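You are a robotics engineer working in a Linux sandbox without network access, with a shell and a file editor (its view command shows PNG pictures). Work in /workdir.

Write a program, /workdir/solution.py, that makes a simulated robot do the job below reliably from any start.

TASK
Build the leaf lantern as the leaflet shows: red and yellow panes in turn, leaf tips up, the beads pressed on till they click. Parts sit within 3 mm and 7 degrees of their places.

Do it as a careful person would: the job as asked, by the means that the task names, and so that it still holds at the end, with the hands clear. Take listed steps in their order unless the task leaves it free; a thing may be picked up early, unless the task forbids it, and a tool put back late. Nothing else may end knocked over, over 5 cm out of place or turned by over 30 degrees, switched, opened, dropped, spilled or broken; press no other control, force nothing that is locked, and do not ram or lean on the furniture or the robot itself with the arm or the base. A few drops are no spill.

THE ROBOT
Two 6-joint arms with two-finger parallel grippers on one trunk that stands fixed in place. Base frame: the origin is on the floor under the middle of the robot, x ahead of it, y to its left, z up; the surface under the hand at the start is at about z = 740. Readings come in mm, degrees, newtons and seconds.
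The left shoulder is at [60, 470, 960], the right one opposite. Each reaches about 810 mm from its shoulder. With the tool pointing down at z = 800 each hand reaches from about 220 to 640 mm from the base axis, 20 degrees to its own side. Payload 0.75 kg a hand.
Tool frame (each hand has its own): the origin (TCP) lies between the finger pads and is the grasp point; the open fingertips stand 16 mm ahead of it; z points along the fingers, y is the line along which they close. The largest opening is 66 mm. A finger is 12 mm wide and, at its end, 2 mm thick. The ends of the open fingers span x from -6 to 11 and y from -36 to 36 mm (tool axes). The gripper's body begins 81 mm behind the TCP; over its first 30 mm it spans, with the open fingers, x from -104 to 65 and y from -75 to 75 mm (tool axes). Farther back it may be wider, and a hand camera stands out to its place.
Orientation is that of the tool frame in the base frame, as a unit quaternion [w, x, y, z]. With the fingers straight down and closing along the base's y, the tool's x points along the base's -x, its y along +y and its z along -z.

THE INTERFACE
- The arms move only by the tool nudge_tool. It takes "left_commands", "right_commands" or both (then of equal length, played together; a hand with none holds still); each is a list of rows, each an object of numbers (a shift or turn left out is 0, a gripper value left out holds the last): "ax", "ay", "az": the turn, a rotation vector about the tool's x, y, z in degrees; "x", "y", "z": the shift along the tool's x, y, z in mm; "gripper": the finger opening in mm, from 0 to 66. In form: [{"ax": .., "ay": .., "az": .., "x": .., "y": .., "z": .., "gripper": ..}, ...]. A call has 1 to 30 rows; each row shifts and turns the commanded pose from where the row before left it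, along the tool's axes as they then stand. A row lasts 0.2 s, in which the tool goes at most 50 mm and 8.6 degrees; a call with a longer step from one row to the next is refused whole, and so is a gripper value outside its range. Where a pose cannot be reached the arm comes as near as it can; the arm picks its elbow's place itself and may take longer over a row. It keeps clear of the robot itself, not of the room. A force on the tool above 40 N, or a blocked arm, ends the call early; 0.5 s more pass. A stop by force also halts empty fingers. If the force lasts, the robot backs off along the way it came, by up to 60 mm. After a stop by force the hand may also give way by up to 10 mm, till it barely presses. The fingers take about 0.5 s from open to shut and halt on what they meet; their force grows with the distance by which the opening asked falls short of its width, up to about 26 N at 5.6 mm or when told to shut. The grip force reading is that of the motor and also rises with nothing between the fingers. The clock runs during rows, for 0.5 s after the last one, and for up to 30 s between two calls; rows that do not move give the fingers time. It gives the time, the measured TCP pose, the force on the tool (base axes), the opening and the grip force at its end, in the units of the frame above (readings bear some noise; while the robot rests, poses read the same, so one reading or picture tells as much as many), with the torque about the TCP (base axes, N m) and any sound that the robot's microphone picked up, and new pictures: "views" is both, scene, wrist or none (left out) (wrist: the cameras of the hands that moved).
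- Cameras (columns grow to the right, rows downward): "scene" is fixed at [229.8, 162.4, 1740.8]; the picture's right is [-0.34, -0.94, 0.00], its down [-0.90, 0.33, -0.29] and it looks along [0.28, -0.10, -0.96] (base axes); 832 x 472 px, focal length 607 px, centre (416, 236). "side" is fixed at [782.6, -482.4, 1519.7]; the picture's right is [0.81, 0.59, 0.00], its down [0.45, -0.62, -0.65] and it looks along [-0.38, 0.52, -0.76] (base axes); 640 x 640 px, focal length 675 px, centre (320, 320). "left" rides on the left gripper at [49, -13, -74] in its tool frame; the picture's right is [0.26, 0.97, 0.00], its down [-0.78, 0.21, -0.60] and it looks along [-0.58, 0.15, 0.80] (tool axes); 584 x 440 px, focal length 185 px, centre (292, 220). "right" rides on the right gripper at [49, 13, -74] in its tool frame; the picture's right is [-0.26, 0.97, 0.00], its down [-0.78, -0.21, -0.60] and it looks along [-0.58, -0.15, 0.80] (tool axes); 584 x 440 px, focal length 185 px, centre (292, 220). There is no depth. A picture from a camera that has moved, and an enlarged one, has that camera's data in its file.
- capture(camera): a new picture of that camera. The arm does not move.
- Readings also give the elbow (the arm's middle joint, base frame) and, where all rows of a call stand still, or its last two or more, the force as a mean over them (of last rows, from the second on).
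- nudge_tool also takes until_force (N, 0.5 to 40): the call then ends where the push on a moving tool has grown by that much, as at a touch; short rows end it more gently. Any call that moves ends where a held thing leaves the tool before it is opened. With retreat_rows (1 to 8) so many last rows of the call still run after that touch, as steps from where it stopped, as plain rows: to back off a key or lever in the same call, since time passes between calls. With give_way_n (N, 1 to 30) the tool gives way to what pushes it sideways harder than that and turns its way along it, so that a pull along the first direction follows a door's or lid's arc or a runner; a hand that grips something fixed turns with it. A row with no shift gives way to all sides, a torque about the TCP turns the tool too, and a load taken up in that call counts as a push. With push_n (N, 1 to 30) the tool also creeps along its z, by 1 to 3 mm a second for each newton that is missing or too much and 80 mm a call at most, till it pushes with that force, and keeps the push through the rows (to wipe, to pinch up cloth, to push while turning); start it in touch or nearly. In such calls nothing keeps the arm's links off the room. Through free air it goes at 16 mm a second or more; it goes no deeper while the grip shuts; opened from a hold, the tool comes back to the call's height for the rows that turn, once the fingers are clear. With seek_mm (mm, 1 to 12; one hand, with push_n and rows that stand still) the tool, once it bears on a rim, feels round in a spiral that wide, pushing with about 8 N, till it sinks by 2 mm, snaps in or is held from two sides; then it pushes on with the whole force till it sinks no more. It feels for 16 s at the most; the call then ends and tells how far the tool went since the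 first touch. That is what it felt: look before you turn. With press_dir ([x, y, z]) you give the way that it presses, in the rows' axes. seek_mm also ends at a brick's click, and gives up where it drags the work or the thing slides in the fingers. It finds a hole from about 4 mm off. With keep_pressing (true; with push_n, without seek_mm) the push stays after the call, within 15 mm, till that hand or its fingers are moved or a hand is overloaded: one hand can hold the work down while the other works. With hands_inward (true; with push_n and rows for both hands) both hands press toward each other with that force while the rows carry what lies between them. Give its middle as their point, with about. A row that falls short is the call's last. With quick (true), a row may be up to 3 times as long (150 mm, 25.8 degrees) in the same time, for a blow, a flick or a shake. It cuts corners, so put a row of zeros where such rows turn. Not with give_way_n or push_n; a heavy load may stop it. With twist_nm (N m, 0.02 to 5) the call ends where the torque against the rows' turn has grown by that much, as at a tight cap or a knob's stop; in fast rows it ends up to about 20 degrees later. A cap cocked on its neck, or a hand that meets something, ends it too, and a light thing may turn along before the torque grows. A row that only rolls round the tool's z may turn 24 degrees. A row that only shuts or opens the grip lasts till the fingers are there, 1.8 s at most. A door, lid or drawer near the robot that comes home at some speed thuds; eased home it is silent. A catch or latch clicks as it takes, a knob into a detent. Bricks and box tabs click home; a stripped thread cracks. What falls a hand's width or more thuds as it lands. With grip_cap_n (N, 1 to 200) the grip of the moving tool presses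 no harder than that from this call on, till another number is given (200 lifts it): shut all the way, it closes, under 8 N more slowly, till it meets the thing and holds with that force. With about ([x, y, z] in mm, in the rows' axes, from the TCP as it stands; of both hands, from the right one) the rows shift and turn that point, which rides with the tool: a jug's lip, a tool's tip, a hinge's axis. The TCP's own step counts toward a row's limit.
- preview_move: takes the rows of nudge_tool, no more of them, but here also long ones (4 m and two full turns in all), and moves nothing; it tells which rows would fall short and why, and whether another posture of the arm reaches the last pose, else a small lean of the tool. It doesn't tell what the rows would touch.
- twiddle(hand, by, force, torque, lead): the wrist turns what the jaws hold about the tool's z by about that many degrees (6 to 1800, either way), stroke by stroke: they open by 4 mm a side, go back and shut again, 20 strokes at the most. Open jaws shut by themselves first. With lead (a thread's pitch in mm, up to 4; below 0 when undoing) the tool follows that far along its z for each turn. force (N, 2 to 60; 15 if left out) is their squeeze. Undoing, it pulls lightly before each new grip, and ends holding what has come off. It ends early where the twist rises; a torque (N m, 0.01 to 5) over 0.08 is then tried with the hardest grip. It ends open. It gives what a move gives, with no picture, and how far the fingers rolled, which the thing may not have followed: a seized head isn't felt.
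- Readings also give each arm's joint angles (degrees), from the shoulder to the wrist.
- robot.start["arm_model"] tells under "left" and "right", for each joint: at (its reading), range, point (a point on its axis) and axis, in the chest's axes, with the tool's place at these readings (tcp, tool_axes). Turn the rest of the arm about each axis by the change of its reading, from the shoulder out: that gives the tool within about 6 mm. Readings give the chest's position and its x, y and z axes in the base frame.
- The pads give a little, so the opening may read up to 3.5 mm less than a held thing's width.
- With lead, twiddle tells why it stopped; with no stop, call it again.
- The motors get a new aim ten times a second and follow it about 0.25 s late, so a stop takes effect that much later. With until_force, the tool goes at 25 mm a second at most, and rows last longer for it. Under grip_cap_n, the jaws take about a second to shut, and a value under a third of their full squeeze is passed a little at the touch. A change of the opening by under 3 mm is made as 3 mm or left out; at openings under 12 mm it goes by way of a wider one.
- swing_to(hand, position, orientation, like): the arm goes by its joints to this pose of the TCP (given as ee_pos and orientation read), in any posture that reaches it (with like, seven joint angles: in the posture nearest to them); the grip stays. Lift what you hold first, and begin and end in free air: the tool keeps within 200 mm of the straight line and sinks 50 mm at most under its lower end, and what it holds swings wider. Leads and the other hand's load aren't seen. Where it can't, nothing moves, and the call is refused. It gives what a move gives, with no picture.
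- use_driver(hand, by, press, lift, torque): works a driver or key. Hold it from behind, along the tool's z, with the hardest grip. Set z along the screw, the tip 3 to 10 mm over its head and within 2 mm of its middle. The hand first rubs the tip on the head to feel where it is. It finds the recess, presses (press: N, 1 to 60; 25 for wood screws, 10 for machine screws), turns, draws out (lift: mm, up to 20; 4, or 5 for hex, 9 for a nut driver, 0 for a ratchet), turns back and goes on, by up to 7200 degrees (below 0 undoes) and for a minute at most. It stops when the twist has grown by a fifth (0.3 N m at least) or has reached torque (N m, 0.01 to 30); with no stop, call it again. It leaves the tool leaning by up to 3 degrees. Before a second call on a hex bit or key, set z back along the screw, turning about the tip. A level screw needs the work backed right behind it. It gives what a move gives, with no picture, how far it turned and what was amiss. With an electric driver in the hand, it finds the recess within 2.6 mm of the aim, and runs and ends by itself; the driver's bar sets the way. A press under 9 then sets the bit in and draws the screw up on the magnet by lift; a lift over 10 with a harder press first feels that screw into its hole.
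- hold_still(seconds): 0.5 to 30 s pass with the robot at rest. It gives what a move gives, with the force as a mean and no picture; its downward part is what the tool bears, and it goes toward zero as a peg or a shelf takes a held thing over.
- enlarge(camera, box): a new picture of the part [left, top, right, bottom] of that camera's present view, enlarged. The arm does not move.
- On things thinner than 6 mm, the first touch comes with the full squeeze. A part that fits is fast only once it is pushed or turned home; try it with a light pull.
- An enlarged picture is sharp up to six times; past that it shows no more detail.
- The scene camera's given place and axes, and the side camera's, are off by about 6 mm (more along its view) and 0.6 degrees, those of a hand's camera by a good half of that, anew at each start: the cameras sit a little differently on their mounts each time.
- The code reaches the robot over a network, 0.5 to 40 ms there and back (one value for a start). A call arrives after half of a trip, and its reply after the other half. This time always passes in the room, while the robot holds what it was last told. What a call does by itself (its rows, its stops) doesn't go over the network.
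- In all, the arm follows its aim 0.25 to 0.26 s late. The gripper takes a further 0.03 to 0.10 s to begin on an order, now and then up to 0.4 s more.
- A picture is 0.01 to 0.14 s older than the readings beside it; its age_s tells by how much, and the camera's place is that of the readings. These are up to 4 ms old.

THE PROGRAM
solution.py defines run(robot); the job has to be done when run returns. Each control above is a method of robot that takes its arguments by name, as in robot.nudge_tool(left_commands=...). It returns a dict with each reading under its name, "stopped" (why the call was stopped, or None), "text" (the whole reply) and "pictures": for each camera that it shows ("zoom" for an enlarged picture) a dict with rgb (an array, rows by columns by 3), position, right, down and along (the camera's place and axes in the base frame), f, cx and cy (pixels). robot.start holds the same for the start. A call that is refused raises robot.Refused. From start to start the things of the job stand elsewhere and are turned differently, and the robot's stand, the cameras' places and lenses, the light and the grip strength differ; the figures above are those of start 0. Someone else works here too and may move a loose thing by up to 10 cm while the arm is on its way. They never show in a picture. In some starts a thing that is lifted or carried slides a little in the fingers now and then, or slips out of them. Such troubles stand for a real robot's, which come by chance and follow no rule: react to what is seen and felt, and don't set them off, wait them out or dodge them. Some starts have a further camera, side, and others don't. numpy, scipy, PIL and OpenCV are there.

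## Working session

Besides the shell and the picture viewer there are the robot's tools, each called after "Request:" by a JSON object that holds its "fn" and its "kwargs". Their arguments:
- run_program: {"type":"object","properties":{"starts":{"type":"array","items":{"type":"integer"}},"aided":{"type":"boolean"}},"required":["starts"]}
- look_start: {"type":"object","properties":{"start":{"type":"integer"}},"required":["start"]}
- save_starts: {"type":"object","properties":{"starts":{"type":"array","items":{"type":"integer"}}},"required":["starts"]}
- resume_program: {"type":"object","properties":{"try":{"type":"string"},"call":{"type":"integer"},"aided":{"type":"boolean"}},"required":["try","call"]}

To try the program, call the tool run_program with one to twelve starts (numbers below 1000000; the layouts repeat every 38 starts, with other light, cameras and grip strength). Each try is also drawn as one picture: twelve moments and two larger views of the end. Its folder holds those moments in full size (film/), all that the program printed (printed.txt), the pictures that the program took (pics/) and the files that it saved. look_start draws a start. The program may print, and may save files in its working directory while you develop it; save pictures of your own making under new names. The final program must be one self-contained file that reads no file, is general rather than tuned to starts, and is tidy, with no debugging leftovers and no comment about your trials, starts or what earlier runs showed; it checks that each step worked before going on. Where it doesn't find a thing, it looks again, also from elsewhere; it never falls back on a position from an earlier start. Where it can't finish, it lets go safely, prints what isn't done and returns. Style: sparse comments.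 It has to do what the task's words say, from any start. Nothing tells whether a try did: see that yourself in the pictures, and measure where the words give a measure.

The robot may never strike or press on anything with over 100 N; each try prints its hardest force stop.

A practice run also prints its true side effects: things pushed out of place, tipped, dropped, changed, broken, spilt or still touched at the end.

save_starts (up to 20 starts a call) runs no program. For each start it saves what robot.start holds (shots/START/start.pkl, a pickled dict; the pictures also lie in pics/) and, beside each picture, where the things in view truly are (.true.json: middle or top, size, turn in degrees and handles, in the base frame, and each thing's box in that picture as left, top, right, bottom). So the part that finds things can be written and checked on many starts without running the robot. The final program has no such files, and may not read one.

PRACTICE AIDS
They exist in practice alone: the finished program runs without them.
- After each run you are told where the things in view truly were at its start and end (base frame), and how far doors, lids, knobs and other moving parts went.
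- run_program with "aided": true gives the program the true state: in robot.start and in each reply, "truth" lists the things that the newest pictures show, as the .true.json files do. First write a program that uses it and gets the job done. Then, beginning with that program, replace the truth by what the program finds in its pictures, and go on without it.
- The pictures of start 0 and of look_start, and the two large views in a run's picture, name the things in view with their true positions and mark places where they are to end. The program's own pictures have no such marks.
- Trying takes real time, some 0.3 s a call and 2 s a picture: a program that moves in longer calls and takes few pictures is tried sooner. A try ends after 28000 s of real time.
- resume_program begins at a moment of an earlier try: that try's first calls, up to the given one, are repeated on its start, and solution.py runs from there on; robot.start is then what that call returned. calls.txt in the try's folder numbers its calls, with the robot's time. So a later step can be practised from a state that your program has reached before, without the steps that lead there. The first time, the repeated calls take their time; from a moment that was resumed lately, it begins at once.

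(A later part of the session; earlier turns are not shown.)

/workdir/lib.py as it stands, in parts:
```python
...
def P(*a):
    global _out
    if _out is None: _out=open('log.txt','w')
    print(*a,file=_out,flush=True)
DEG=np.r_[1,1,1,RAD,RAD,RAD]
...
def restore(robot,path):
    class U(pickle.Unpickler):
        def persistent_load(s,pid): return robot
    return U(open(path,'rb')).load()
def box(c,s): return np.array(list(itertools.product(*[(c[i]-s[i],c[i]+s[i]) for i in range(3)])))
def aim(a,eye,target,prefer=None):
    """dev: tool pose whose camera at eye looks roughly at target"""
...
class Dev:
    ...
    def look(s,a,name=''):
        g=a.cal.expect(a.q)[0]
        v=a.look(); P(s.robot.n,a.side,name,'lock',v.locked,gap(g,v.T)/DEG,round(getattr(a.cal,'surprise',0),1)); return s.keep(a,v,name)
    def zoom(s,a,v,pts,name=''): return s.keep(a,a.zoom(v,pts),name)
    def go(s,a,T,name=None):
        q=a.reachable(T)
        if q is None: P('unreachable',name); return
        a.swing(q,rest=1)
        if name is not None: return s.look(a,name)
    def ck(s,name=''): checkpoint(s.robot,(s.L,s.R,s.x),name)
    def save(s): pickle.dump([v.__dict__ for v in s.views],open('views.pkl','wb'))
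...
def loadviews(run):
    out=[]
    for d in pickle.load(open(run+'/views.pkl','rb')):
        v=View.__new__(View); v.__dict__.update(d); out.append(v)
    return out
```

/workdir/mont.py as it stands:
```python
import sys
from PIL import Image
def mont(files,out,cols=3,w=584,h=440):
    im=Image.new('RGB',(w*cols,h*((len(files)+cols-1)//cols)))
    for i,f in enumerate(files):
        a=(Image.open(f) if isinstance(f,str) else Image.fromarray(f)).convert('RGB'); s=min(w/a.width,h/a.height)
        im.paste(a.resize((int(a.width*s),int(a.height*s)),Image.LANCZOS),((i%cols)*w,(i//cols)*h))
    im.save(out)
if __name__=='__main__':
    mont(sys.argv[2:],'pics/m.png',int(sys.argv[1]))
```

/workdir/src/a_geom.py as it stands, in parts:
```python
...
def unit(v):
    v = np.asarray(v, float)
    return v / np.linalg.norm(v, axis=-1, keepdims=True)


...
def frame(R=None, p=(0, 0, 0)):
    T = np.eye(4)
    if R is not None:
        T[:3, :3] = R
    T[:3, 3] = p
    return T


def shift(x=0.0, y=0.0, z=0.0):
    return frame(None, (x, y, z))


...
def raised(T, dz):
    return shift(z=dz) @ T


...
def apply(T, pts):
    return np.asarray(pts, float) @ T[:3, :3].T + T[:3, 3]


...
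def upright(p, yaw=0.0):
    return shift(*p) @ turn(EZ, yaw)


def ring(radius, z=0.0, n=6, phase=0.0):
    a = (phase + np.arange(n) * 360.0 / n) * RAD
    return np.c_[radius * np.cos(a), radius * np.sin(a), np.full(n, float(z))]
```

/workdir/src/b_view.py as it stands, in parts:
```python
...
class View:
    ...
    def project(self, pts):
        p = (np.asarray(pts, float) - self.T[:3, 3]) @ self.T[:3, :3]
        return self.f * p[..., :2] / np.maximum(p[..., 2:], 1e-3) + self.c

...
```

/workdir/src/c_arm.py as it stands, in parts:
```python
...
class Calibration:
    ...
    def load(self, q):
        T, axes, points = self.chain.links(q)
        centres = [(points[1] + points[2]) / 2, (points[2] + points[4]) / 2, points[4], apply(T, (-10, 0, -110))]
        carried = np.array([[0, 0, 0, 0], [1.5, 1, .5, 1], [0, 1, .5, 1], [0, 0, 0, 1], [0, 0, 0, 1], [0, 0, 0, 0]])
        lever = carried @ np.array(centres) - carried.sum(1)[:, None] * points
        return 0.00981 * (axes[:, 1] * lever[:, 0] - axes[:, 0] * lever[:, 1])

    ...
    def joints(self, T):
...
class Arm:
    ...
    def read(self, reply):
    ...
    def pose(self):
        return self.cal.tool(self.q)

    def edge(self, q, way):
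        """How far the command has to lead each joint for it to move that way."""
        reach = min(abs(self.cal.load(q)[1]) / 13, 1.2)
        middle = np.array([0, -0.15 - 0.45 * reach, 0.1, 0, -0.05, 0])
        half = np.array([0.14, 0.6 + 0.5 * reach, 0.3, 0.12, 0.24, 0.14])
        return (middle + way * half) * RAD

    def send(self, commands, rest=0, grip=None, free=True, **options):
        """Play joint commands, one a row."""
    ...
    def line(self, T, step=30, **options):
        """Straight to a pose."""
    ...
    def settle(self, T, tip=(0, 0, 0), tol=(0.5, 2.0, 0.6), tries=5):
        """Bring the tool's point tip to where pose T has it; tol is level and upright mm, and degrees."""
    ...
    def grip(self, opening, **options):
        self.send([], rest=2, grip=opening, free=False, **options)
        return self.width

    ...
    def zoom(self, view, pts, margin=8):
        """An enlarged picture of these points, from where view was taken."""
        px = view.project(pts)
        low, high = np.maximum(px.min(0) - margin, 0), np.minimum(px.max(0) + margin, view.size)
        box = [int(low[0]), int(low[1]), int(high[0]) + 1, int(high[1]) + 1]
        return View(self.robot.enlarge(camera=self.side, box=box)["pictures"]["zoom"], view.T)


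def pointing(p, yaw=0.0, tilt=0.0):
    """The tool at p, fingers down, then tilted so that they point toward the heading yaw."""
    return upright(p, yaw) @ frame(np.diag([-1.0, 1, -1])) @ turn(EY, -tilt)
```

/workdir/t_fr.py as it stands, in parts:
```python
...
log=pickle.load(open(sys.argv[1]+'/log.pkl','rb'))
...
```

View /workdir/pics/m.png

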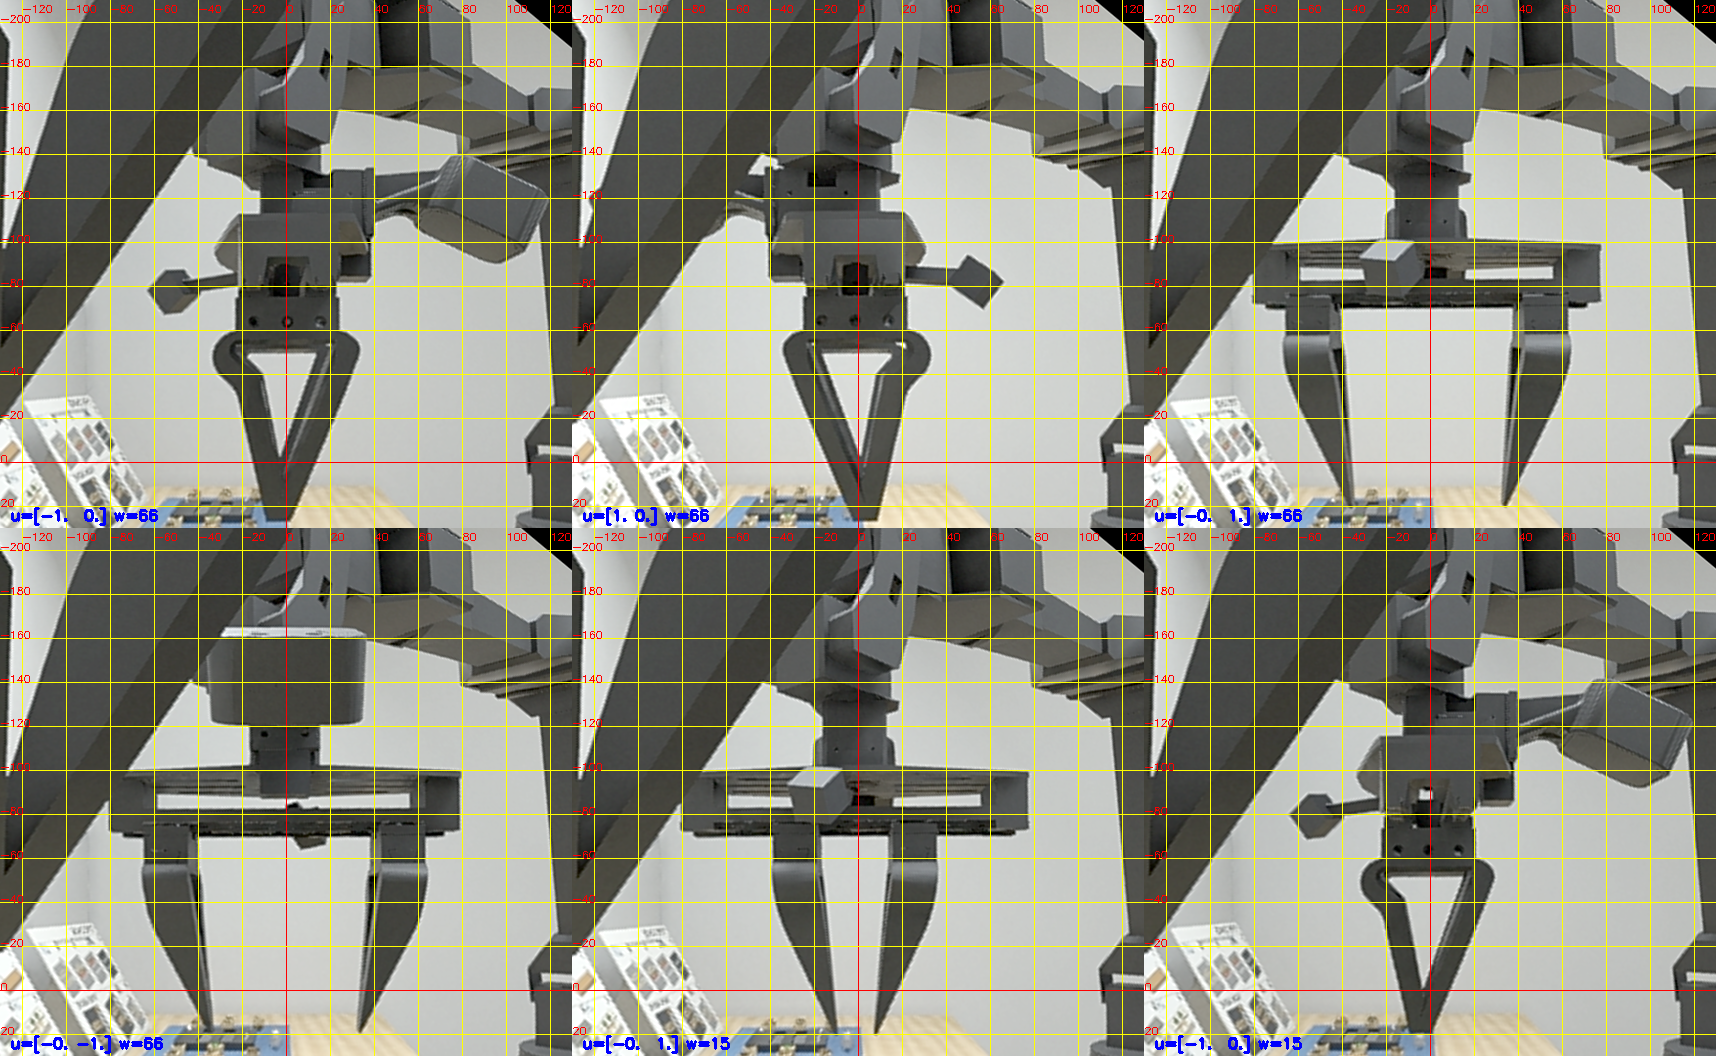

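```bash
cd /workdir && cat >> lib.py <<'E'
def rectify(v,T,xr,yr,S,grid=None,gamma=1.0):
    """dev: picture of the plane z=0 of frame T; x to the right, y up"""
    a,b=np.meshgrid(np.arange(xr[0],xr[1],1/S),np.arange(yr[1],yr[0],-1/S))
    px=v.project(apply(T,np.stack([a,b,0*a],-1))).astype(np.float32)
    im=cv2.remap((255*(v.rgb/255.)**gamma).astype(np.uint8),px[...,0],px[...,1],cv2.INTER_CUBIC)
    if grid:
        o=im.copy()
        for k in np.arange(math.ceil(xr[0]/grid)*grid,xr[1],grid):
            u=int(round((k-xr[0])*S)); cv2.line(o,(u,0),(u,9999),(0,255,255) if k else (255,0,0),1); cv2.putText(im,'%g'%k,(u,12),0,0.38,(255,0,255)); cv2.putText(o,'%g'%k,(u,12),0,0.38,(255,0,255))
        for k in np.arange(math.ceil(yr[0]/grid)*grid,yr[1],grid):
            u=int(round((yr[1]-k)*S)); cv2.line(o,(0,u),(9999,u),(0,255,255) if k else (255,0,0),1); cv2.putText(im,'%g'%k,(0,u),0,0.38,(255,0,255)); cv2.putText(o,'%g'%k,(0,u),0,0.38,(255,0,255))
        im=cv2.addWeighted(im,0.55,o,0.45,0)
    return im
def side_of(v,T):
    """dev: frame whose xy plane holds T's z axis (as y) and faces the camera"""
    eye=apply(inv(T),v.T[:3,3]); n=unit(np.array([eye[0],eye[1],0])); return T@frame(np.c_[np.cross(EZ,n),EZ,n])
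E
cat > t1.py <<'E'
from lib import *
from mont import mont
V=[v for v in loadviews('runs/009_start9') if v.name=='cal']
for v in V:
    S=4; im=rectify(v,shift(z=29),(320,530),(-50,160),S)
    dark=(im.astype(int).sum(2)<170).astype(np.uint8)
    n,lab,st,ce=cv2.connectedComponentsWithStats(dark)
    c=[(320+ce[i,0]/S,160-ce[i,1]/S,st[i,4]/S/S) for i in range(1,n) if 40<st[i,4]/S/S<110]
    print(v.side,np.array(c).round(1).tolist())
E
python3 t1.py
```

```text
right [[430.7, 59.0, 106.1], [366.7, 19.8, 50.1], [474.1, 19.6, 46.9], [420.2, -11.8, 54.6]]
right [[326.6, 156.3, 66.4], [366.4, 19.1, 49.7]]
right [[473.8, 81.1, 66.0], [366.5, 20.5, 50.7], [473.9, 19.4, 60.5], [420.5, -11.6, 57.1]]
right [[420.4, 112.1, 48.1], [366.5, 81.4, 61.1], [366.6, 19.7, 60.4], [474.1, 19.3, 48.4], [420.2, -11.7, 62.7]]
right [[420.0, 112.2, 49.3], [473.5, 81.3, 49.2], [431.0, 59.7, 81.2], [473.9, 19.4, 51.5], [420.8, -11.3, 47.1]]
right [[366.4, 81.3, 61.9], [367.2, 18.9, 52.2], [474.0, 19.4, 47.9], [420.3, -11.9, 56.0]]
left [[420.5, 112.3, 55.9], [367.8, 81.9, 40.1], [474.1, 81.1, 53.2], [433.8, 47.4, 99.6], [366.5, 19.2, 59.2], [474.1, 19.3, 49.1], [420.3, -11.9, 53.3]]
left [[449.2, 117.5, 57.5], [421.0, 111.7, 51.9], [474.0, 81.2, 64.0], [366.5, 79.9, 43.8], [366.6, 19.2, 56.5], [420.2, -11.7, 49.8]]
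left [[420.3, 112.3, 58.0], [367.8, 82.2, 40.4], [433.8, 49.3, 91.1], [341.5, 46.2, 41.1], [342.6, 26.2, 44.4], [366.5, 19.1, 63.2], [473.9, 19.4, 63.9], [420.3, -11.9, 65.5]]
left [[420.3, 112.3, 72.7], [473.9, 81.2, 63.6], [366.6, 19.2, 73.9], [473.9, 19.4, 60.1], [355.1, -1.9, 55.5], [420.3, -11.7, 64.5], [396.0, -48.2, 73.1]]
left [[474.0, 81.0, 58.0], [434.8, 51.5, 69.6], [366.5, 18.9, 61.6], [474.0, 19.0, 56.9], [420.5, -12.0, 57.0]]
left [[366.4, 81.3, 62.2], [474.1, 81.2, 50.8], [366.8, 19.2, 60.5], [474.2, 19.6, 52.9], [420.3, -11.9, 62.7]]
```

```bash
cd /workdir && cat > solution.py <<'E'
import sys; sys.path.insert(0,'/workdir')
from lib import *
def run(robot):
    D=Dev(robot,'/workdir/runs/009_start9/ck_0026.pkl'); L,R=D.L,D.R
    try:
        B=np.array([420.25,50.2,0]); p=B+[10,170,0]
        D.go(L,pointing(B+[-60,100,190],0))
        L.grip(32)
        v=D.go(L,pointing(p+[0,0,145],0),'above')
        L.settle(pointing(p+[0,0,145],0))
        T=pointing(p+[0,0,88],0)
        L.line(T,rest=1); P(gap(L.pose,T)/DEG); L.settle(T); P(gap(L.pose,T)/DEG)
        v=D.look(L,'pre'); D.zoom(L,v,box(p+[0,0,70],(12,12,50)),'pre')
        L.grip(0); P('w',L.width,L.reply['left_finger_force'],gap(L.pose,T)/DEG,L.force)
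        v=D.look(L,'held'); D.zoom(L,v,box(p+[0,0,70],(12,12,50)),'held')
        D.x['hold']=inv(L.pose)@upright(p); hold=D.x['hold']
        for dz in (3,8,15,25,45):
            L.line(raised(T,dz),rest=2,free=False); P(dz,gap(L.pose,T)/DEG,L.force,L.reply['stopped'])
        v=D.look(L,'up'); D.zoom(L,v,apply(L.pose@hold,box((0,0,55),(12,12,65))),'up'); D.zoom(L,v,box(p+[0,0,10],(12,12,2)),'rackhole')
        L.line(raised(T,130))
        c=np.array([330,60,200.])
        D.go(L,pointing(c,0),'shown'); D.ck('shown')
        D.go(R,aim(R,np.array([330,-70,125.]),c+[0,0,-65]))
        v=D.look(R,'obs')
        for yaw in (0,-30,-60,-90,-120):
            D.go(L,pointing(c,yaw)); D.zoom(R,v,apply(L.pose@hold,box((0,0,12),(12,12,16))),'tenon'); D.zoom(R,v,apply(L.pose@hold,box((0,0,60),(12,12,62))),'whole')
        D.go(L,pointing(c+[0,70,-40],-90,62)); D.zoom(R,v,apply(L.pose@hold,box((0,0,5),(12,12,6))),'under')
        D.go(L,pointing(c,0)); D.ck('end')
    finally: D.save()
E
```

```text
(no output)
```

Request:
{"fn": "resume_program", "kwargs": {"try": "runs/009_start9", "call": 26, "aided": true}}

```text
start 9: the program crashed; ended at 77 s after 27 calls; force stops 0; side effects: lantern post2 is still touched; picture: runs/010_start9/film.png
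truly, at the start (base frame, mm): lantern base middle [432.0, 40.0, 763.0], turned -90.0 degrees; electric tea light middle [282.0, 116.0, 768.0], turned 119.0 degrees; grooved post middle [442.0, 320.0, 809.0], turned -90.0 degrees; grooved post middle [442.0, 265.0, 809.0], turned -90.0 degrees; grooved post middle [442.0, 210.0, 809.0], turned -90.0 degrees; grooved post middle [522.0, 320.0, 809.0], turned -90.0 degrees; grooved post middle [522.0, 265.0, 809.0], turned -90.0 degrees; grooved post middle [522.0, 210.0, 809.0], turned -90.0 degrees; red leaf pane middle [413.0, -105.0, 793.0], turned -90.0 degrees; yellow leaf pane middle [518.0, -105.0, 793.0], turned -90.0 degrees; red leaf pane middle [413.0, -190.0, 793.0], turned -90.0 degrees; yellow leaf pane middle [518.0, -190.0, 793.0], turned -90.0 degrees; red leaf pane middle [413.0, -275.0, 793.0], turned -90.0 degrees; yellow leaf pane middle [518.0, -275.0, 793.0], turned -90.0 degrees; lantern roof middle [327.0, 260.0, 764.0], turned -90.0 degrees; wooden bead middle [457.0, -169.0, 757.0], turned -44.0 degrees
truly, at the end (base frame, mm): lantern base middle [432.0, 40.0, 763.0], turned -90.0 degrees; electric tea light middle [282.0, 116.0, 768.0], turned 119.0 degrees; grooved post middle [442.0, 320.0, 809.0], turned -90.0 degrees; grooved post middle [442.0, 265.0, 809.0], turned -90.0 degrees; grooved post middle [343.0, 48.0, 923.0], turned -90.0 degrees; grooved post middle [522.0, 320.0, 809.0], turned -90.0 degrees; grooved post middle [522.0, 265.0, 809.0], turned -90.0 degrees; grooved post middle [522.0, 210.0, 809.0], turned -90.0 degrees; red leaf pane middle [413.0, -105.0, 793.0], turned -90.0 degrees; yellow leaf pane middle [518.0, -105.0, 793.0], turned -90.0 degrees; red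 leaf pane middle [413.0, -190.0, 793.0], turned -90.0 degrees; yellow leaf pane middle [518.0, -190.0, 793.0], turned -90.0 degrees; red leaf pane middle [414.0, -275.0, 793.0], turned -90.0 degrees; yellow leaf pane middle [519.0, -275.0, 793.0], turned -90.0 degrees; lantern roof middle [327.0, 260.0, 764.0], turned -90.0 degrees; wooden bead middle [457.0, -169.0, 757.0], turned -44.0 degrees
Traceback (most recent call last):
  File "solution.py", line 26, in run
    D.go(L,pointing(c,yaw)); D.zoom(R,v,apply(L.pose@hold,box((0,0,12),(12,12,16))),'tenon'); D.zoom(R,v,apply(L.pose@hold,box((0,0,60),(12,12,62))),'whole')
                                                                                              ~~~~~~^^^^^^^^^^^^^^^^^^^^^^^^^^^^^^^^^^^^^^^^^^^^^^^^^^^^^^^^^
  File "/workdir/lib.py", line 66, in zoom
    def zoom(s,a,v,pts,name=''): return s.keep(a,a.zoom(v,pts),name)
                                                 ~~~~~~^^^^^^^
  File "/workdir/src/c_arm.py", line 310, in zoom
    return View(self.robot.enlarge(camera=self.side, box=box)["pictures"]["zoom"], view.T)
                ~~~~~~~~~~~~~~~~~~^^^^^^^^^^^^^^^^^^^^^^^^^^^
  File "/workdir/lib.py", line 18, in g
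    r=f(**kw)
Refused: 441 is not a number from 0 to 440
```

```bash
cd /workdir && python3 - <<'E'
s=open('src/c_arm.py').read()
s=s.replace("""np.minimum(px.max(0) + margin, view.size)
""","""np.minimum(px.max(0) + margin, view.size - 1)
""")
open('src/c_arm.py','w').write(s)
E
cat runs/010_start9/log.txt; head -3 runs/010_start9/calls.txt;  tail -3 runs/010_start9/calls.txt; cat > show.py <<'E'
from lib import *
from mont import mont
run=sys.argv[1]; names=sys.argv[3:]
V=[v for v in loadviews(run) if v.name in names or str(v.n) in names]
ims=[]
for v in V:
    im=v.rgb.copy(); cv2.putText(im,'%s %d'%(v.name,v.n),(5,15),0,0.5,(255,0,255),1); ims.append(im)
mont(ims,'pics/m.png',int(sys.argv[2]))
E
python3 show.py runs/010_start9 3 held up rackhole obs tenon
```

```text
30 left above lock True [-0.11  0.35 -0.46  0.02  0.02 -0.04] 0.8
[-0.   -0.3   0.06  0.14 -0.18 -0.19]
[-0.   -0.3   0.06  0.14 -0.18 -0.19]
33 left pre lock True [-0.15  0.19  0.27 -0.04 -0.07 -0.  ] 1.8
w 14.9 28.7 [ 0.01 -0.19  0.51  0.35 -0.06 -0.29] [ 0.77 -0.41  4.99]
36 left held lock True [-0.09 -0.01 -0.02  0.02 -0.01 -0.03] 1.2
3 [ 0.78 -0.12 -1.9   0.08 -0.3  -0.13] [ 0.42  0.15 -2.9 ] None
8 [ 0.68  0.08 -5.5   0.15 -0.14 -0.1 ] [ 1.08 -0.09 -2.49] None
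15 [  1.73  -0.75 -12.     0.09  -0.33  -0.18] [-0.6   0.92 -2.88] None
25 [  2.32  -0.85 -22.07  -0.01  -0.42  -0.5 ] [-0.68  0.43 -2.73] None
45 [  1.52  -0.31 -41.42   0.06  -0.48  -0.55] [-0.5   0.22 -2.93] None
43 left up lock True [-0.05 -0.03 -0.48  0.05  0.05 -0.02] 1.4
48 left shown lock True [ 0.13 -0.04  0.37 -0.06  0.01  0.07] 0.7
checkpoint 48 shown
50 right obs lock True [ 0.39  0.05  0.22 -0.08 -0.04 -0.06] 1.8
1 3.6 s nudge_tool
2 5.9 s nudge_tool
3 6.0 s capture
50 75.5 s capture
51 76.5 s nudge_tool
52 76.5 s enlarge
```

View /workdir/pics/m.png

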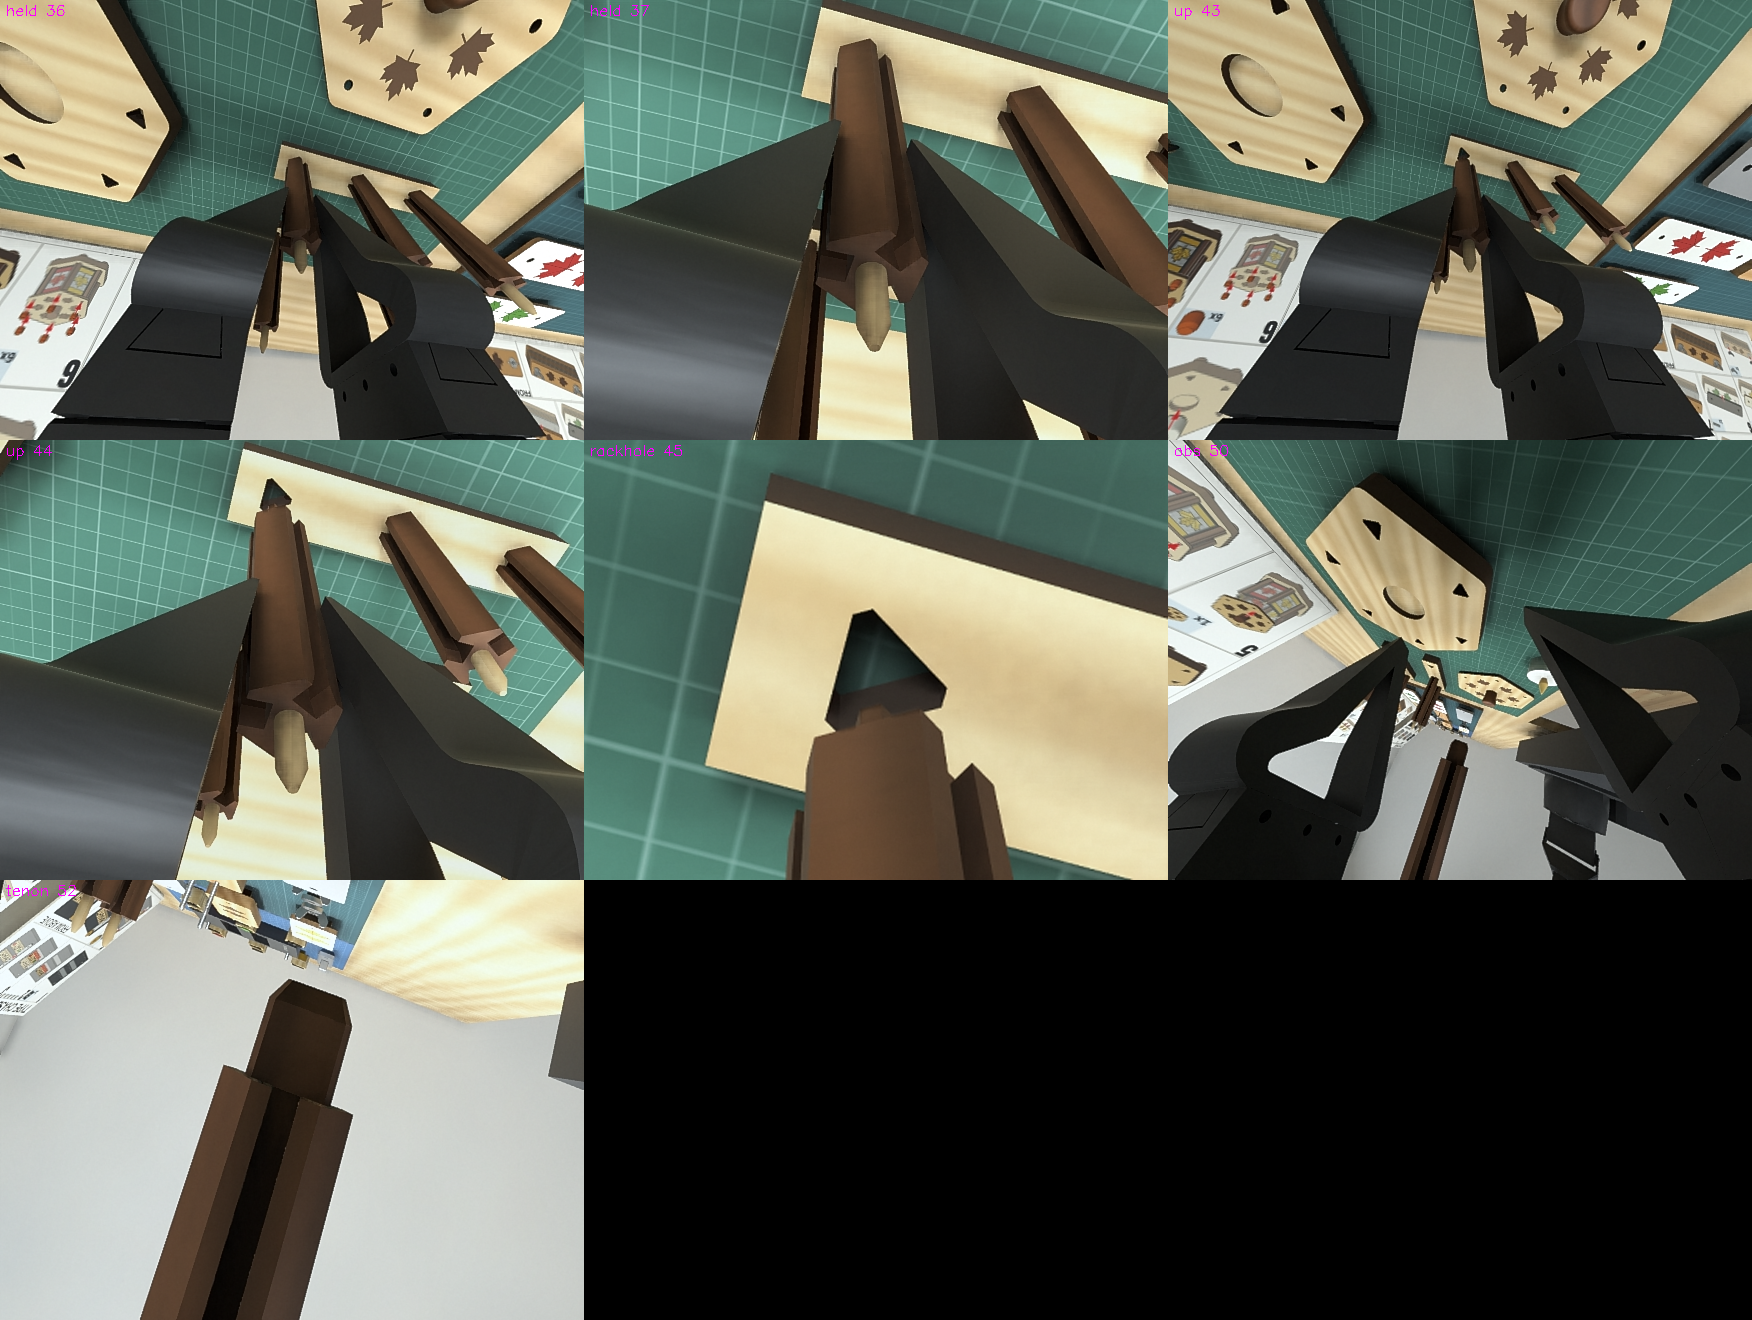

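```bash
cd /workdir && ls runs/006_*/ runs/005*/ | head -30; cat t_fr.py | head -30; python3 - <<'E'
import pickle,glob
f=sorted(glob.glob('runs/006_*/log.pkl'))
d=pickle.load(open(f[0],'rb')); print(type(d),len(d)); x=d[5] if isinstance(d,list) else d; print(x if len(str(x))<1500 else str(x)[:1500])
E
```

```text
runs/005_start1/:
calls.txt
film
film.png
pics
printed.txt
solution.py

runs/005_start3/:
calls.txt
film
film.png
pics
printed.txt
solution.py

runs/006_start1/:
calls.txt
film
film.png
log.pkl
pics
printed.txt
solution.py

runs/006_start3/:
calls.txt
film
film.png
log.pkl
from dev import *
import sys
log=pickle.load(open(sys.argv[1]+'/log.pkl','rb'))
for pi,qc,q,r,J in log:
    if pi%10 not in eval(sys.argv[2]): continue
    F=np.array(r.get('left_mean force',r['left_contact_force']))
    print(pi,'%.1f'%r['t'],'q',q/RAD,'qc-q',(qc-q)/RAD,'tau',J.T@np.r_[F/1000,r['left_torque']])
<class 'list'> 225
(0, array([0.65984401, 0.65871373, 1.01086534, 0.01799127, 1.51180811,
       0.66768005]), array([0.65722673, 0.64565605, 1.00496424, 0.02164052, 1.5055367 ,
       0.66280625]), {'stopped': None, 'text': "t: 9.0\nleft_ee_pos: [472.5, 146.4, 940.2]\nleft_orientation: [-0.012, -0.004, 1.0, -0.004]\nleft_contact_force: [0.7, 0.1, 2.2]\nleft_torque: [0.01, -0.07, -0.03]\nleft_gripper_width: 66.0\nleft_finger_force: 0.0\nleft_joint angles: [37.7, 37.1, 0.0, 57.4, 1.2, 86.4, 38.0]\nleft_elbow: [241.1, 330.0, 1163.0]\nright_ee_pos: [329.9, -419.2, 997.4]\nright_orientation: [-0.007, 0.0, 1.0, 0.004]\nright_contact_force: [1.7, 0.6, 1.0]\nright_torque: [-0.06, 0.09, 0.01]\nright_gripper_width: 66.0\nright_finger_force: 0.1\nright_joint angles: [10.3, -14.0, 0.0, 117.3, 0.6, 77.5, 10.1]\nright_elbow: [45.0, -473.0, 1264.8]\nleft joints allow a turn about the tool's z of: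 [210.0, -130.0]\nchest position: [0.0, 0.1, 959.9]\nchest axes: [[1.0, 0.0, 0.0], [0.0, 1.0, 0.0], [0.0, 0.0, 1.0]]", 't': 9.0, 'left_ee_pos': [472.5, 146.4, 940.2], 'left_orientation': [-0.012, -0.004, 1.0, -0.004], 'left_contact_force': [0.7, 0.1, 2.2], 'left_torque': [0.01, -0.07, -0.03], 'left_gripper_width': 66.0, 'left_finger_force': 0.0, 'left_joint angles': [37.7, 37.1, 0.0, 57.4, 1.2, 86.4, 38.0], 'left_elbow': [241.1, 330.0, 1163.0], 'right_ee_pos': [329.9, -419.2, 997.4], 'right_orientation': [-0.007, 0.0, 1.0, 0.004], 'right_contact_force': [1.7, 0.6, 1.0], 'right_torque': [-0.06, 0.09, 0.01], 'right_gri
```

```bash
cd /workdir && cat runs/006_start1/solution.py | head -40; cat > t2.py <<'E'
from lib import *
for run in ('runs/006_start1','runs/006_start3'):
    log=pickle.load(open(run+'/log.pkl','rb'))
    A=[];b=[];At=[];bt=[]
    for pi,qc,q,r,J in log:
        F=np.array(r.get('left_mean force',r['left_contact_force']))
        Jm=J.copy(); Jm[:3]/=1000
        M=np.linalg.inv(Jm.T)*(qc-q)[None,:]
        A.append(M[:3]); b.append(F); At.append(M[3:]); bt.append(r['left_torque'])
    A=np.array(A);b=np.array(b);At=np.array(At);bt=np.array(bt)
    pis=np.array([l[0] for l in log])//10
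    # per-pose constant
    X=np.concatenate([A.reshape(-1,6)]+[np.kron((pis==k)[:,None]*1.0,np.eye(3)) for k in np.unique(pis)],1)
    k=np.linalg.lstsq(X,b.ravel(),rcond=None)[0]; print(k[:6],k[6:],'res',(X@k-b.ravel()).reshape(-1,3).std(0),b.std(0))
    X=np.concatenate([At.reshape(-1,6)]+[np.kron((pis==k)[:,None]*1.0,np.eye(3)) for k in np.unique(pis)],1)
    k=np.linalg.lstsq(X,bt.ravel(),rcond=None)[0]; print(k[:6],k[6:],'res',(X@k-bt.ravel()).reshape(-1,3).std(0),bt.std(0))
E
python3 t2.py
```

```text
import sys; sys.path.insert(0,'/workdir')
from dev import *
def run(robot):
    log=[]
    a=DArm(robot,'left'); b=DArm(robot,'right')
    b.go(down([330,-420,1000]))
    for pi,T in enumerate([down([480,150,940]),down([300,200,900],40),down([520,20,930],-40,-40)]):
        a.go(T); q0=a.qc.copy()
        sc=np.array([1,1,1.5,2,2,2])*RAD
        seq=list(np.arange(0,1.2,.1))+list(np.arange(1.2,-1.3,-.1))+list(np.arange(-1.3,1.2,.25))
        for s in seq:
            r=a.goq(q0+sc*s,n=1,n0=1); log.append((pi,a.qc.copy(),a.q(),dict(r),a.k.fk(a.q(),True)[1]))
        rng=np.random.default_rng(pi)
        for i in range(14):
            r=a.goq(q0+sc*rng.uniform(-1.5,1.5,6),n=[None,8][i%2],n0=0); log.append((pi+10,a.qc.copy(),a.q(),dict(r),a.k.fk(a.q(),True)[1]))
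            r=a.goq(a.qc,n=1,n0=2); log.append((pi+20,a.qc.copy(),a.q(),dict(r),a.k.fk(a.q(),True)[1]))
        pickle.dump(log,open('log.pkl','wb'))
[-40.01 -34.32 -37.67  -7.29  57.84   9.9 ] [-1.32  0.87  0.16 -1.04  0.73  0.1  -1.06  0.72  0.11] res [1.52 1.33 1.11] [2.28 2.04 1.17]
[ 9.24  0.05  4.56 -0.32 -6.12 -0.45] [-0.01 -0.01 -0.   -0.01 -0.01  0.   -0.02 -0.01 -0.  ] res [0.06 0.06 0.02] [0.07 0.08 0.03]
[-26.71 -28.1  -35.78   8.66  46.82  -0.81] [-0.48  0.36 -0.06 -0.67  0.37 -0.26 -0.55  0.38 -0.16] res [1.53 1.39 1.02] [2.2  1.89 1.22]
[ 6.14  0.71  4.87 -1.28 -6.7   0.22] [ 0.01  0.    0.   -0.   -0.02 -0.   -0.01 -0.02 -0.  ] res [0.06 0.06 0.03] [0.08 0.09 0.03]
```

```bash
cd /workdir && cat > solution.py <<'E'
import sys; sys.path.insert(0,'/workdir')
from lib import *
def run(robot):
    D=Dev(robot,'/workdir/runs/010_start9/ck_0048.pkl'); L,R=D.L,D.R
    try:
        B=np.array([420.25,50.2,0]); hold=D.x['hold']
        c=np.array([330,60,200.])
        D.go(R,aim(R,np.array([330,-90,170.]),c+[0,0,-45]))
        v=D.look(R,'obs')
        for yaw in (0,-30,-60,-90):
            D.go(L,pointing(c,yaw)); D.zoom(R,v,apply(L.pose@hold,box((0,0,12),(12,12,16))),'tenon'); D.zoom(R,v,apply(L.pose@hold,box((0,0,102),(12,12,18))),'top')
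        D.go(L,pointing(c+[0,70,-20],-90,70)); D.zoom(R,v,apply(L.pose@hold,box((0,0,5),(12,12,6))),'under')
        D.go(L,pointing(c,0))
        # insertion into the hole at 150 deg
        h=B+ring(62,0,6,30)[2]
        goal=upright(h+[0,0,29+3])@inv(hold)
        L.line(raised(goal,30),rest=1)
        D.go(R,aim(R,h+[-40,-130,120.],h+[0,0,40])); v=D.look(R,'obs')
        L.line(goal,rest=1); D.look(L,'over'); L.settle(goal); P(gap(L.pose@hold,goal@hold)/DEG)
        D.zoom(R,v,box(h+[0,0,36],(12,12,16)),'ins'); D.ck('over')
        q0=L.q.copy(); A=L.pose; cmd=L.q+L.lead
        for dz in (3,6,9,12,15,18,22,26,30,35,40,45):
            q=L.cal.joints(raised(goal,-dz)); way=np.sign(q-q0)*(np.abs(q-q0)>0.05*RAD)
            L.send([q+np.where(way!=0,L.edge(q,way),cmd-q0)],rest=3,free=False)
            P(dz,gap(goal@hold,L.pose@hold)/DEG,L.force,L.reply['left_torque'],L.lead/RAD,L.reply['stopped'],[l for l in L.heard.split('\n') if 'sound' in l or 'click' in l])
            if dz in (6,12,18,30,45): D.zoom(R,v,box(h+[0,0,36],(12,12,16)),'ins')
            if L.reply['stopped']: break
        D.ck('pressed')
    finally: D.save()
E
```

```text
(no output)
```

Request:
{"fn": "resume_program", "kwargs": {"try": "runs/010_start9", "call": 48, "aided": true}}

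```text
start 9: the program ran to its end; ended at 113 s after 46 calls; force stops 0; side effects: lantern post2 is still touched; picture: runs/011_start9/film.png
truly, at the start (base frame, mm): lantern base middle [432.0, 40.0, 763.0], turned -90.0 degrees; electric tea light middle [282.0, 116.0, 768.0], turned 119.0 degrees; grooved post middle [442.0, 320.0, 809.0], turned -90.0 degrees; grooved post middle [442.0, 265.0, 809.0], turned -90.0 degrees; grooved post middle [442.0, 210.0, 809.0], turned -90.0 degrees; grooved post middle [522.0, 320.0, 809.0], turned -90.0 degrees; grooved post middle [522.0, 265.0, 809.0], turned -90.0 degrees; grooved post middle [522.0, 210.0, 809.0], turned -90.0 degrees; red leaf pane middle [413.0, -105.0, 793.0], turned -90.0 degrees; yellow leaf pane middle [518.0, -105.0, 793.0], turned -90.0 degrees; red leaf pane middle [413.0, -190.0, 793.0], turned -90.0 degrees; yellow leaf pane middle [518.0, -190.0, 793.0], turned -90.0 degrees; red leaf pane middle [413.0, -275.0, 793.0], turned -90.0 degrees; yellow leaf pane middle [518.0, -275.0, 793.0], turned -90.0 degrees; lantern roof middle [327.0, 260.0, 764.0], turned -90.0 degrees; wooden bead middle [457.0, -169.0, 757.0], turned -44.0 degrees
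truly, at the end (base frame, mm): lantern base middle [432.0, 40.0, 763.0], turned -90.0 degrees; electric tea light middle [282.0, 116.0, 768.0], turned 119.0 degrees; grooved post middle [442.0, 320.0, 809.0], turned -90.0 degrees; grooved post middle [442.0, 265.0, 809.0], turned -90.0 degrees; grooved post middle [390.0, 80.0, 865.0], turned -89.0 degrees; grooved post middle [522.0, 320.0, 809.0], turned -90.0 degrees; grooved post middle [522.0, 265.0, 809.0], turned -90.0 degrees; grooved post middle [522.0, 210.0, 809.0], turned -90.0 degrees; red leaf pane middle [413.0, -105.0, 793.0], turned -90.0 degrees; yellow leaf pane middle [518.0, -105.0, 793.0], turned -90.0 degrees; red leaf pane middle [413.0, -190.0, 793.0], turned -90.0 degrees; yellow leaf pane middle [518.0, -190.0, 793.0], turned -90.0 degrees; red leaf pane middle [414.0, -275.0, 793.0], turned -90.0 degrees; yellow leaf pane middle [519.0, -275.0, 793.0], turned -90.0 degrees; lantern roof middle [327.0, 260.0, 764.0], turned -90.0 degrees; wooden bead middle [457.0, -169.0, 757.0], turned -44.0 degrees
```

```bash
cd /workdir && cat runs/011_start9/log.txt; cat > t3.py <<'E'
from lib import *
from mont import mont
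L,R,x=restore(None,'runs/010_start9/ck_0048.pkl'); hold=x['hold']
ims=[]
for v in loadviews('runs/011_start9'):
    T=v.tools['left']@hold
    if v.name=='tenon': ims.append(rectify(v,side_of(v,T),(-14,14),(-6,22),15,2,0.6))
for v in loadviews('runs/011_start9'):
    T=v.tools['left']@hold
    if v.name=='top': ims.append(rectify(v,side_of(v,T),(-14,14),(92,120),15,2,0.6))
for v in loadviews('runs/011_start9'):
    T=v.tools['left']@hold
    if v.name=='under': ims.append(rectify(v,T@shift(z=1),(-14,14),(-14,14),15,2,0.5))
    if v.name=='ins' and v.n>0: ims.append(v.rgb)
mont(ims[:12],'pics/m.png',4,420,420)
E
python3 t3.py
```

```text
50 right obs lock True [ 0.91 -0.29  0.36  0.08 -0.11 -0.05] 1.5
69 right obs lock True [ 0.31 -0.39  0.06  0.06 -0.01 -0.03] 1.8
71 left over lock True [-0.42  0.03 -0.3   0.1  -0.01 -0.12] 4.2
[-11.84  -7.79 -25.54  -0.06   0.61  -0.74]
checkpoint 77 over
3 [11.89  7.73 25.22  0.06 -0.6   0.74] [6.3 3.  6. ] [-0.26, 0.69, -0.18] [ 1.45  2.44  2.62  0.64 -4.12  0.53] None []
6 [11.77  7.85 24.91  0.1  -0.57  0.74] [6.08 3.81 5.24] [-0.29, 0.74, -0.18] [ 1.45  2.63  2.83  0.64 -4.56  0.53] None []
9 [11.76  7.86 24.81  0.1  -0.56  0.74] [6.2 3.8 5. ] [-0.23, 0.7, -0.16] [ 1.45  2.85  3.03  0.64 -4.98  0.52] None []
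12 [11.75  7.87 24.72  0.11 -0.56  0.74] [6.  4.5 5.2] [-0.23, 0.73, -0.18] [ 1.45  3.07  3.23  0.64 -5.4   0.52] None []
15 [11.63  8.   24.52  0.11 -0.55  0.74] [5.69 3.98 5.28] [-0.25, 0.68, -0.2] [ 1.45  3.31  3.36  0.64 -5.79  0.52] None []
18 [11.62  8.01 24.33  0.12 -0.55  0.74] [6.43 3.97 4.91] [-0.27, 0.69, -0.19] [ 1.45  3.53  3.54  0.64 -6.2   0.51] None []
22 [11.62  8.02 24.24  0.13 -0.54  0.74] [6.4 4.3 5.1] [-0.24, 0.7, -0.15] [ 1.45  3.84  3.78  0.64 -6.76  0.51] None []
26 [11.61  8.13 24.14  0.14 -0.53  0.75] [5.7 3.1 4.6] [-0.23, 0.7, -0.13] [ 1.46  4.17  3.99  0.65 -7.31  0.51] None []
30 [11.6   8.14 24.05  0.15 -0.53  0.75] [5.3 3.5 5.8] [-0.25, 0.65, -0.15] [ 1.46  4.5   4.2   0.65 -7.85  0.5 ] None []
35 [11.81  8.23 24.14  0.14 -0.54  0.76] [5.5 4.7 4.5] [-0.24, 0.67, -0.16] [ 1.48  4.93  4.46  0.65 -8.53  0.51] None []
40 [11.84  8.19 24.03  0.12 -0.56  0.76] [5.3 4.3 4. ] [-0.29, 0.71, -0.16] [ 1.48  5.38  4.66  0.65 -9.15  0.5 ] None []
45 [11.84  8.2  23.93  0.13 -0.56  0.76] [5.8 3.8 3.8] [-0.28, 0.67, -0.16] [ 1.48  5.82  4.87  0.66 -9.81  0.5 ] None []
checkpoint 94 pressed
```

View /workdir/pics/m.png

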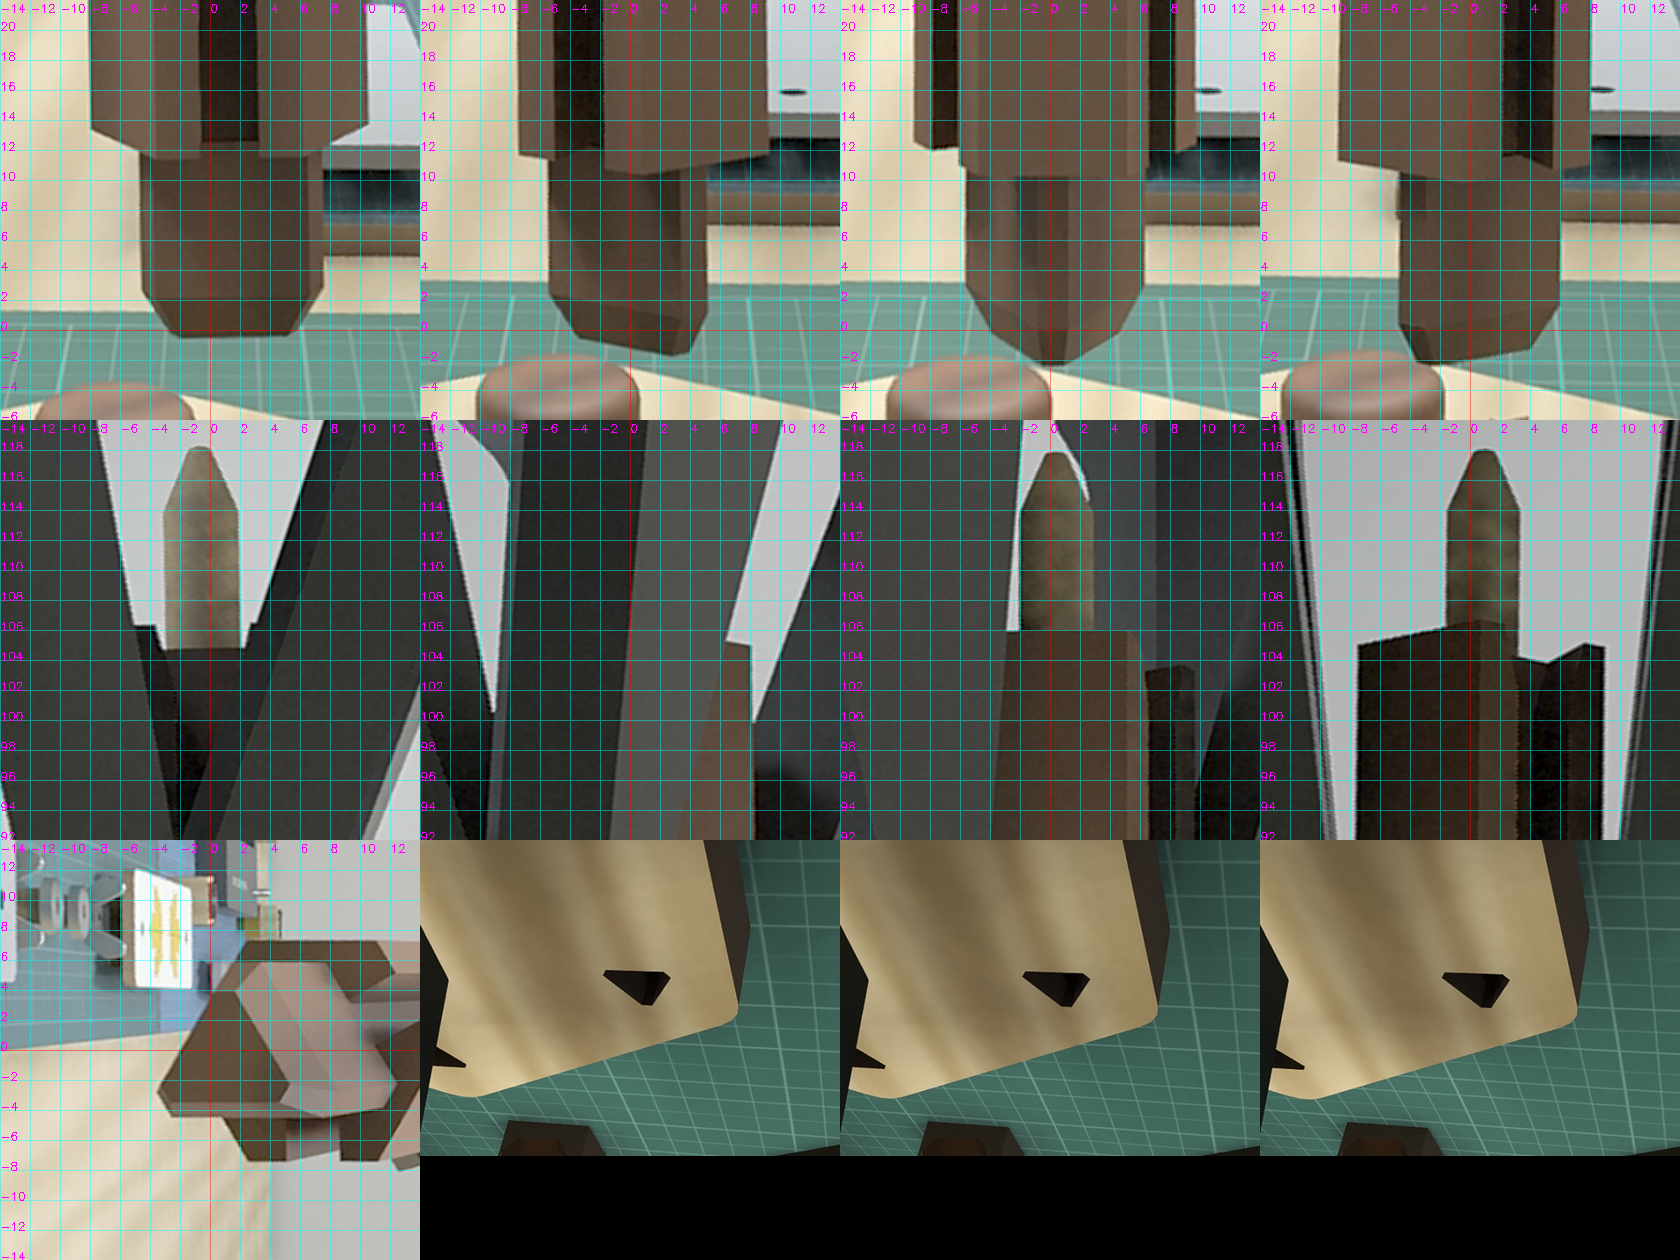

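```bash
cd /workdir && python3 - <<'E'
from lib import *
L,R,x=restore(None,'runs/011_start9/ck_0094.pkl'); print(L.reply['text']); print(R.pose[:3,3],L.pose[:3,3])
E
```

```text
t: 113.5
left_ee_pos: [388.8, 74.5, 891.4]
left_orientation: [0.025, -0.01, 1.0, -0.003]
left_contact_force: [5.8, 3.8, 3.8]
left_torque: [-0.28, 0.67, -0.16]
left_gripper_width: 14.9
left_finger_force: 28.9
left_joint angles: [51.1, 34.4, 0.0, 71.6, -2.1, 71.9, 52.7]
left_elbow: [198.1, 300.0, 1173.9]
left hand out of reach, approached as far as the arm can: row 1 (row 1: the arm would meet the other arm; short by 5.0 mm and 0.0 degrees)
right_ee_pos: [356.0, 10.9, 814.1]
right_orientation: [-0.184, 0.72, -0.667, -0.05]
right_contact_force: [-8.3, -5.6, -3.3]
right_torque: [0.4, -1.01, 0.36]
right_gripper_width: 66.0
right_finger_force: 0.0
right_joint angles: [57.8, 38.9, 0.0, 82.7, 2.7, 36.6, -38.5]
right_elbow: [185.1, -271.1, 1156.1]
left joints allow a turn about the tool's z of: [0.0, -120.0]
chest position: [-0.2, -0.1, 960.0]
chest axes: [[1.0, 0.0, 0.0], [0.0, 1.0, 0.0], [0.0, 0.0, 1.0]]
[341.06  27.43  69.18] [377.48  89.36 143.42]
```

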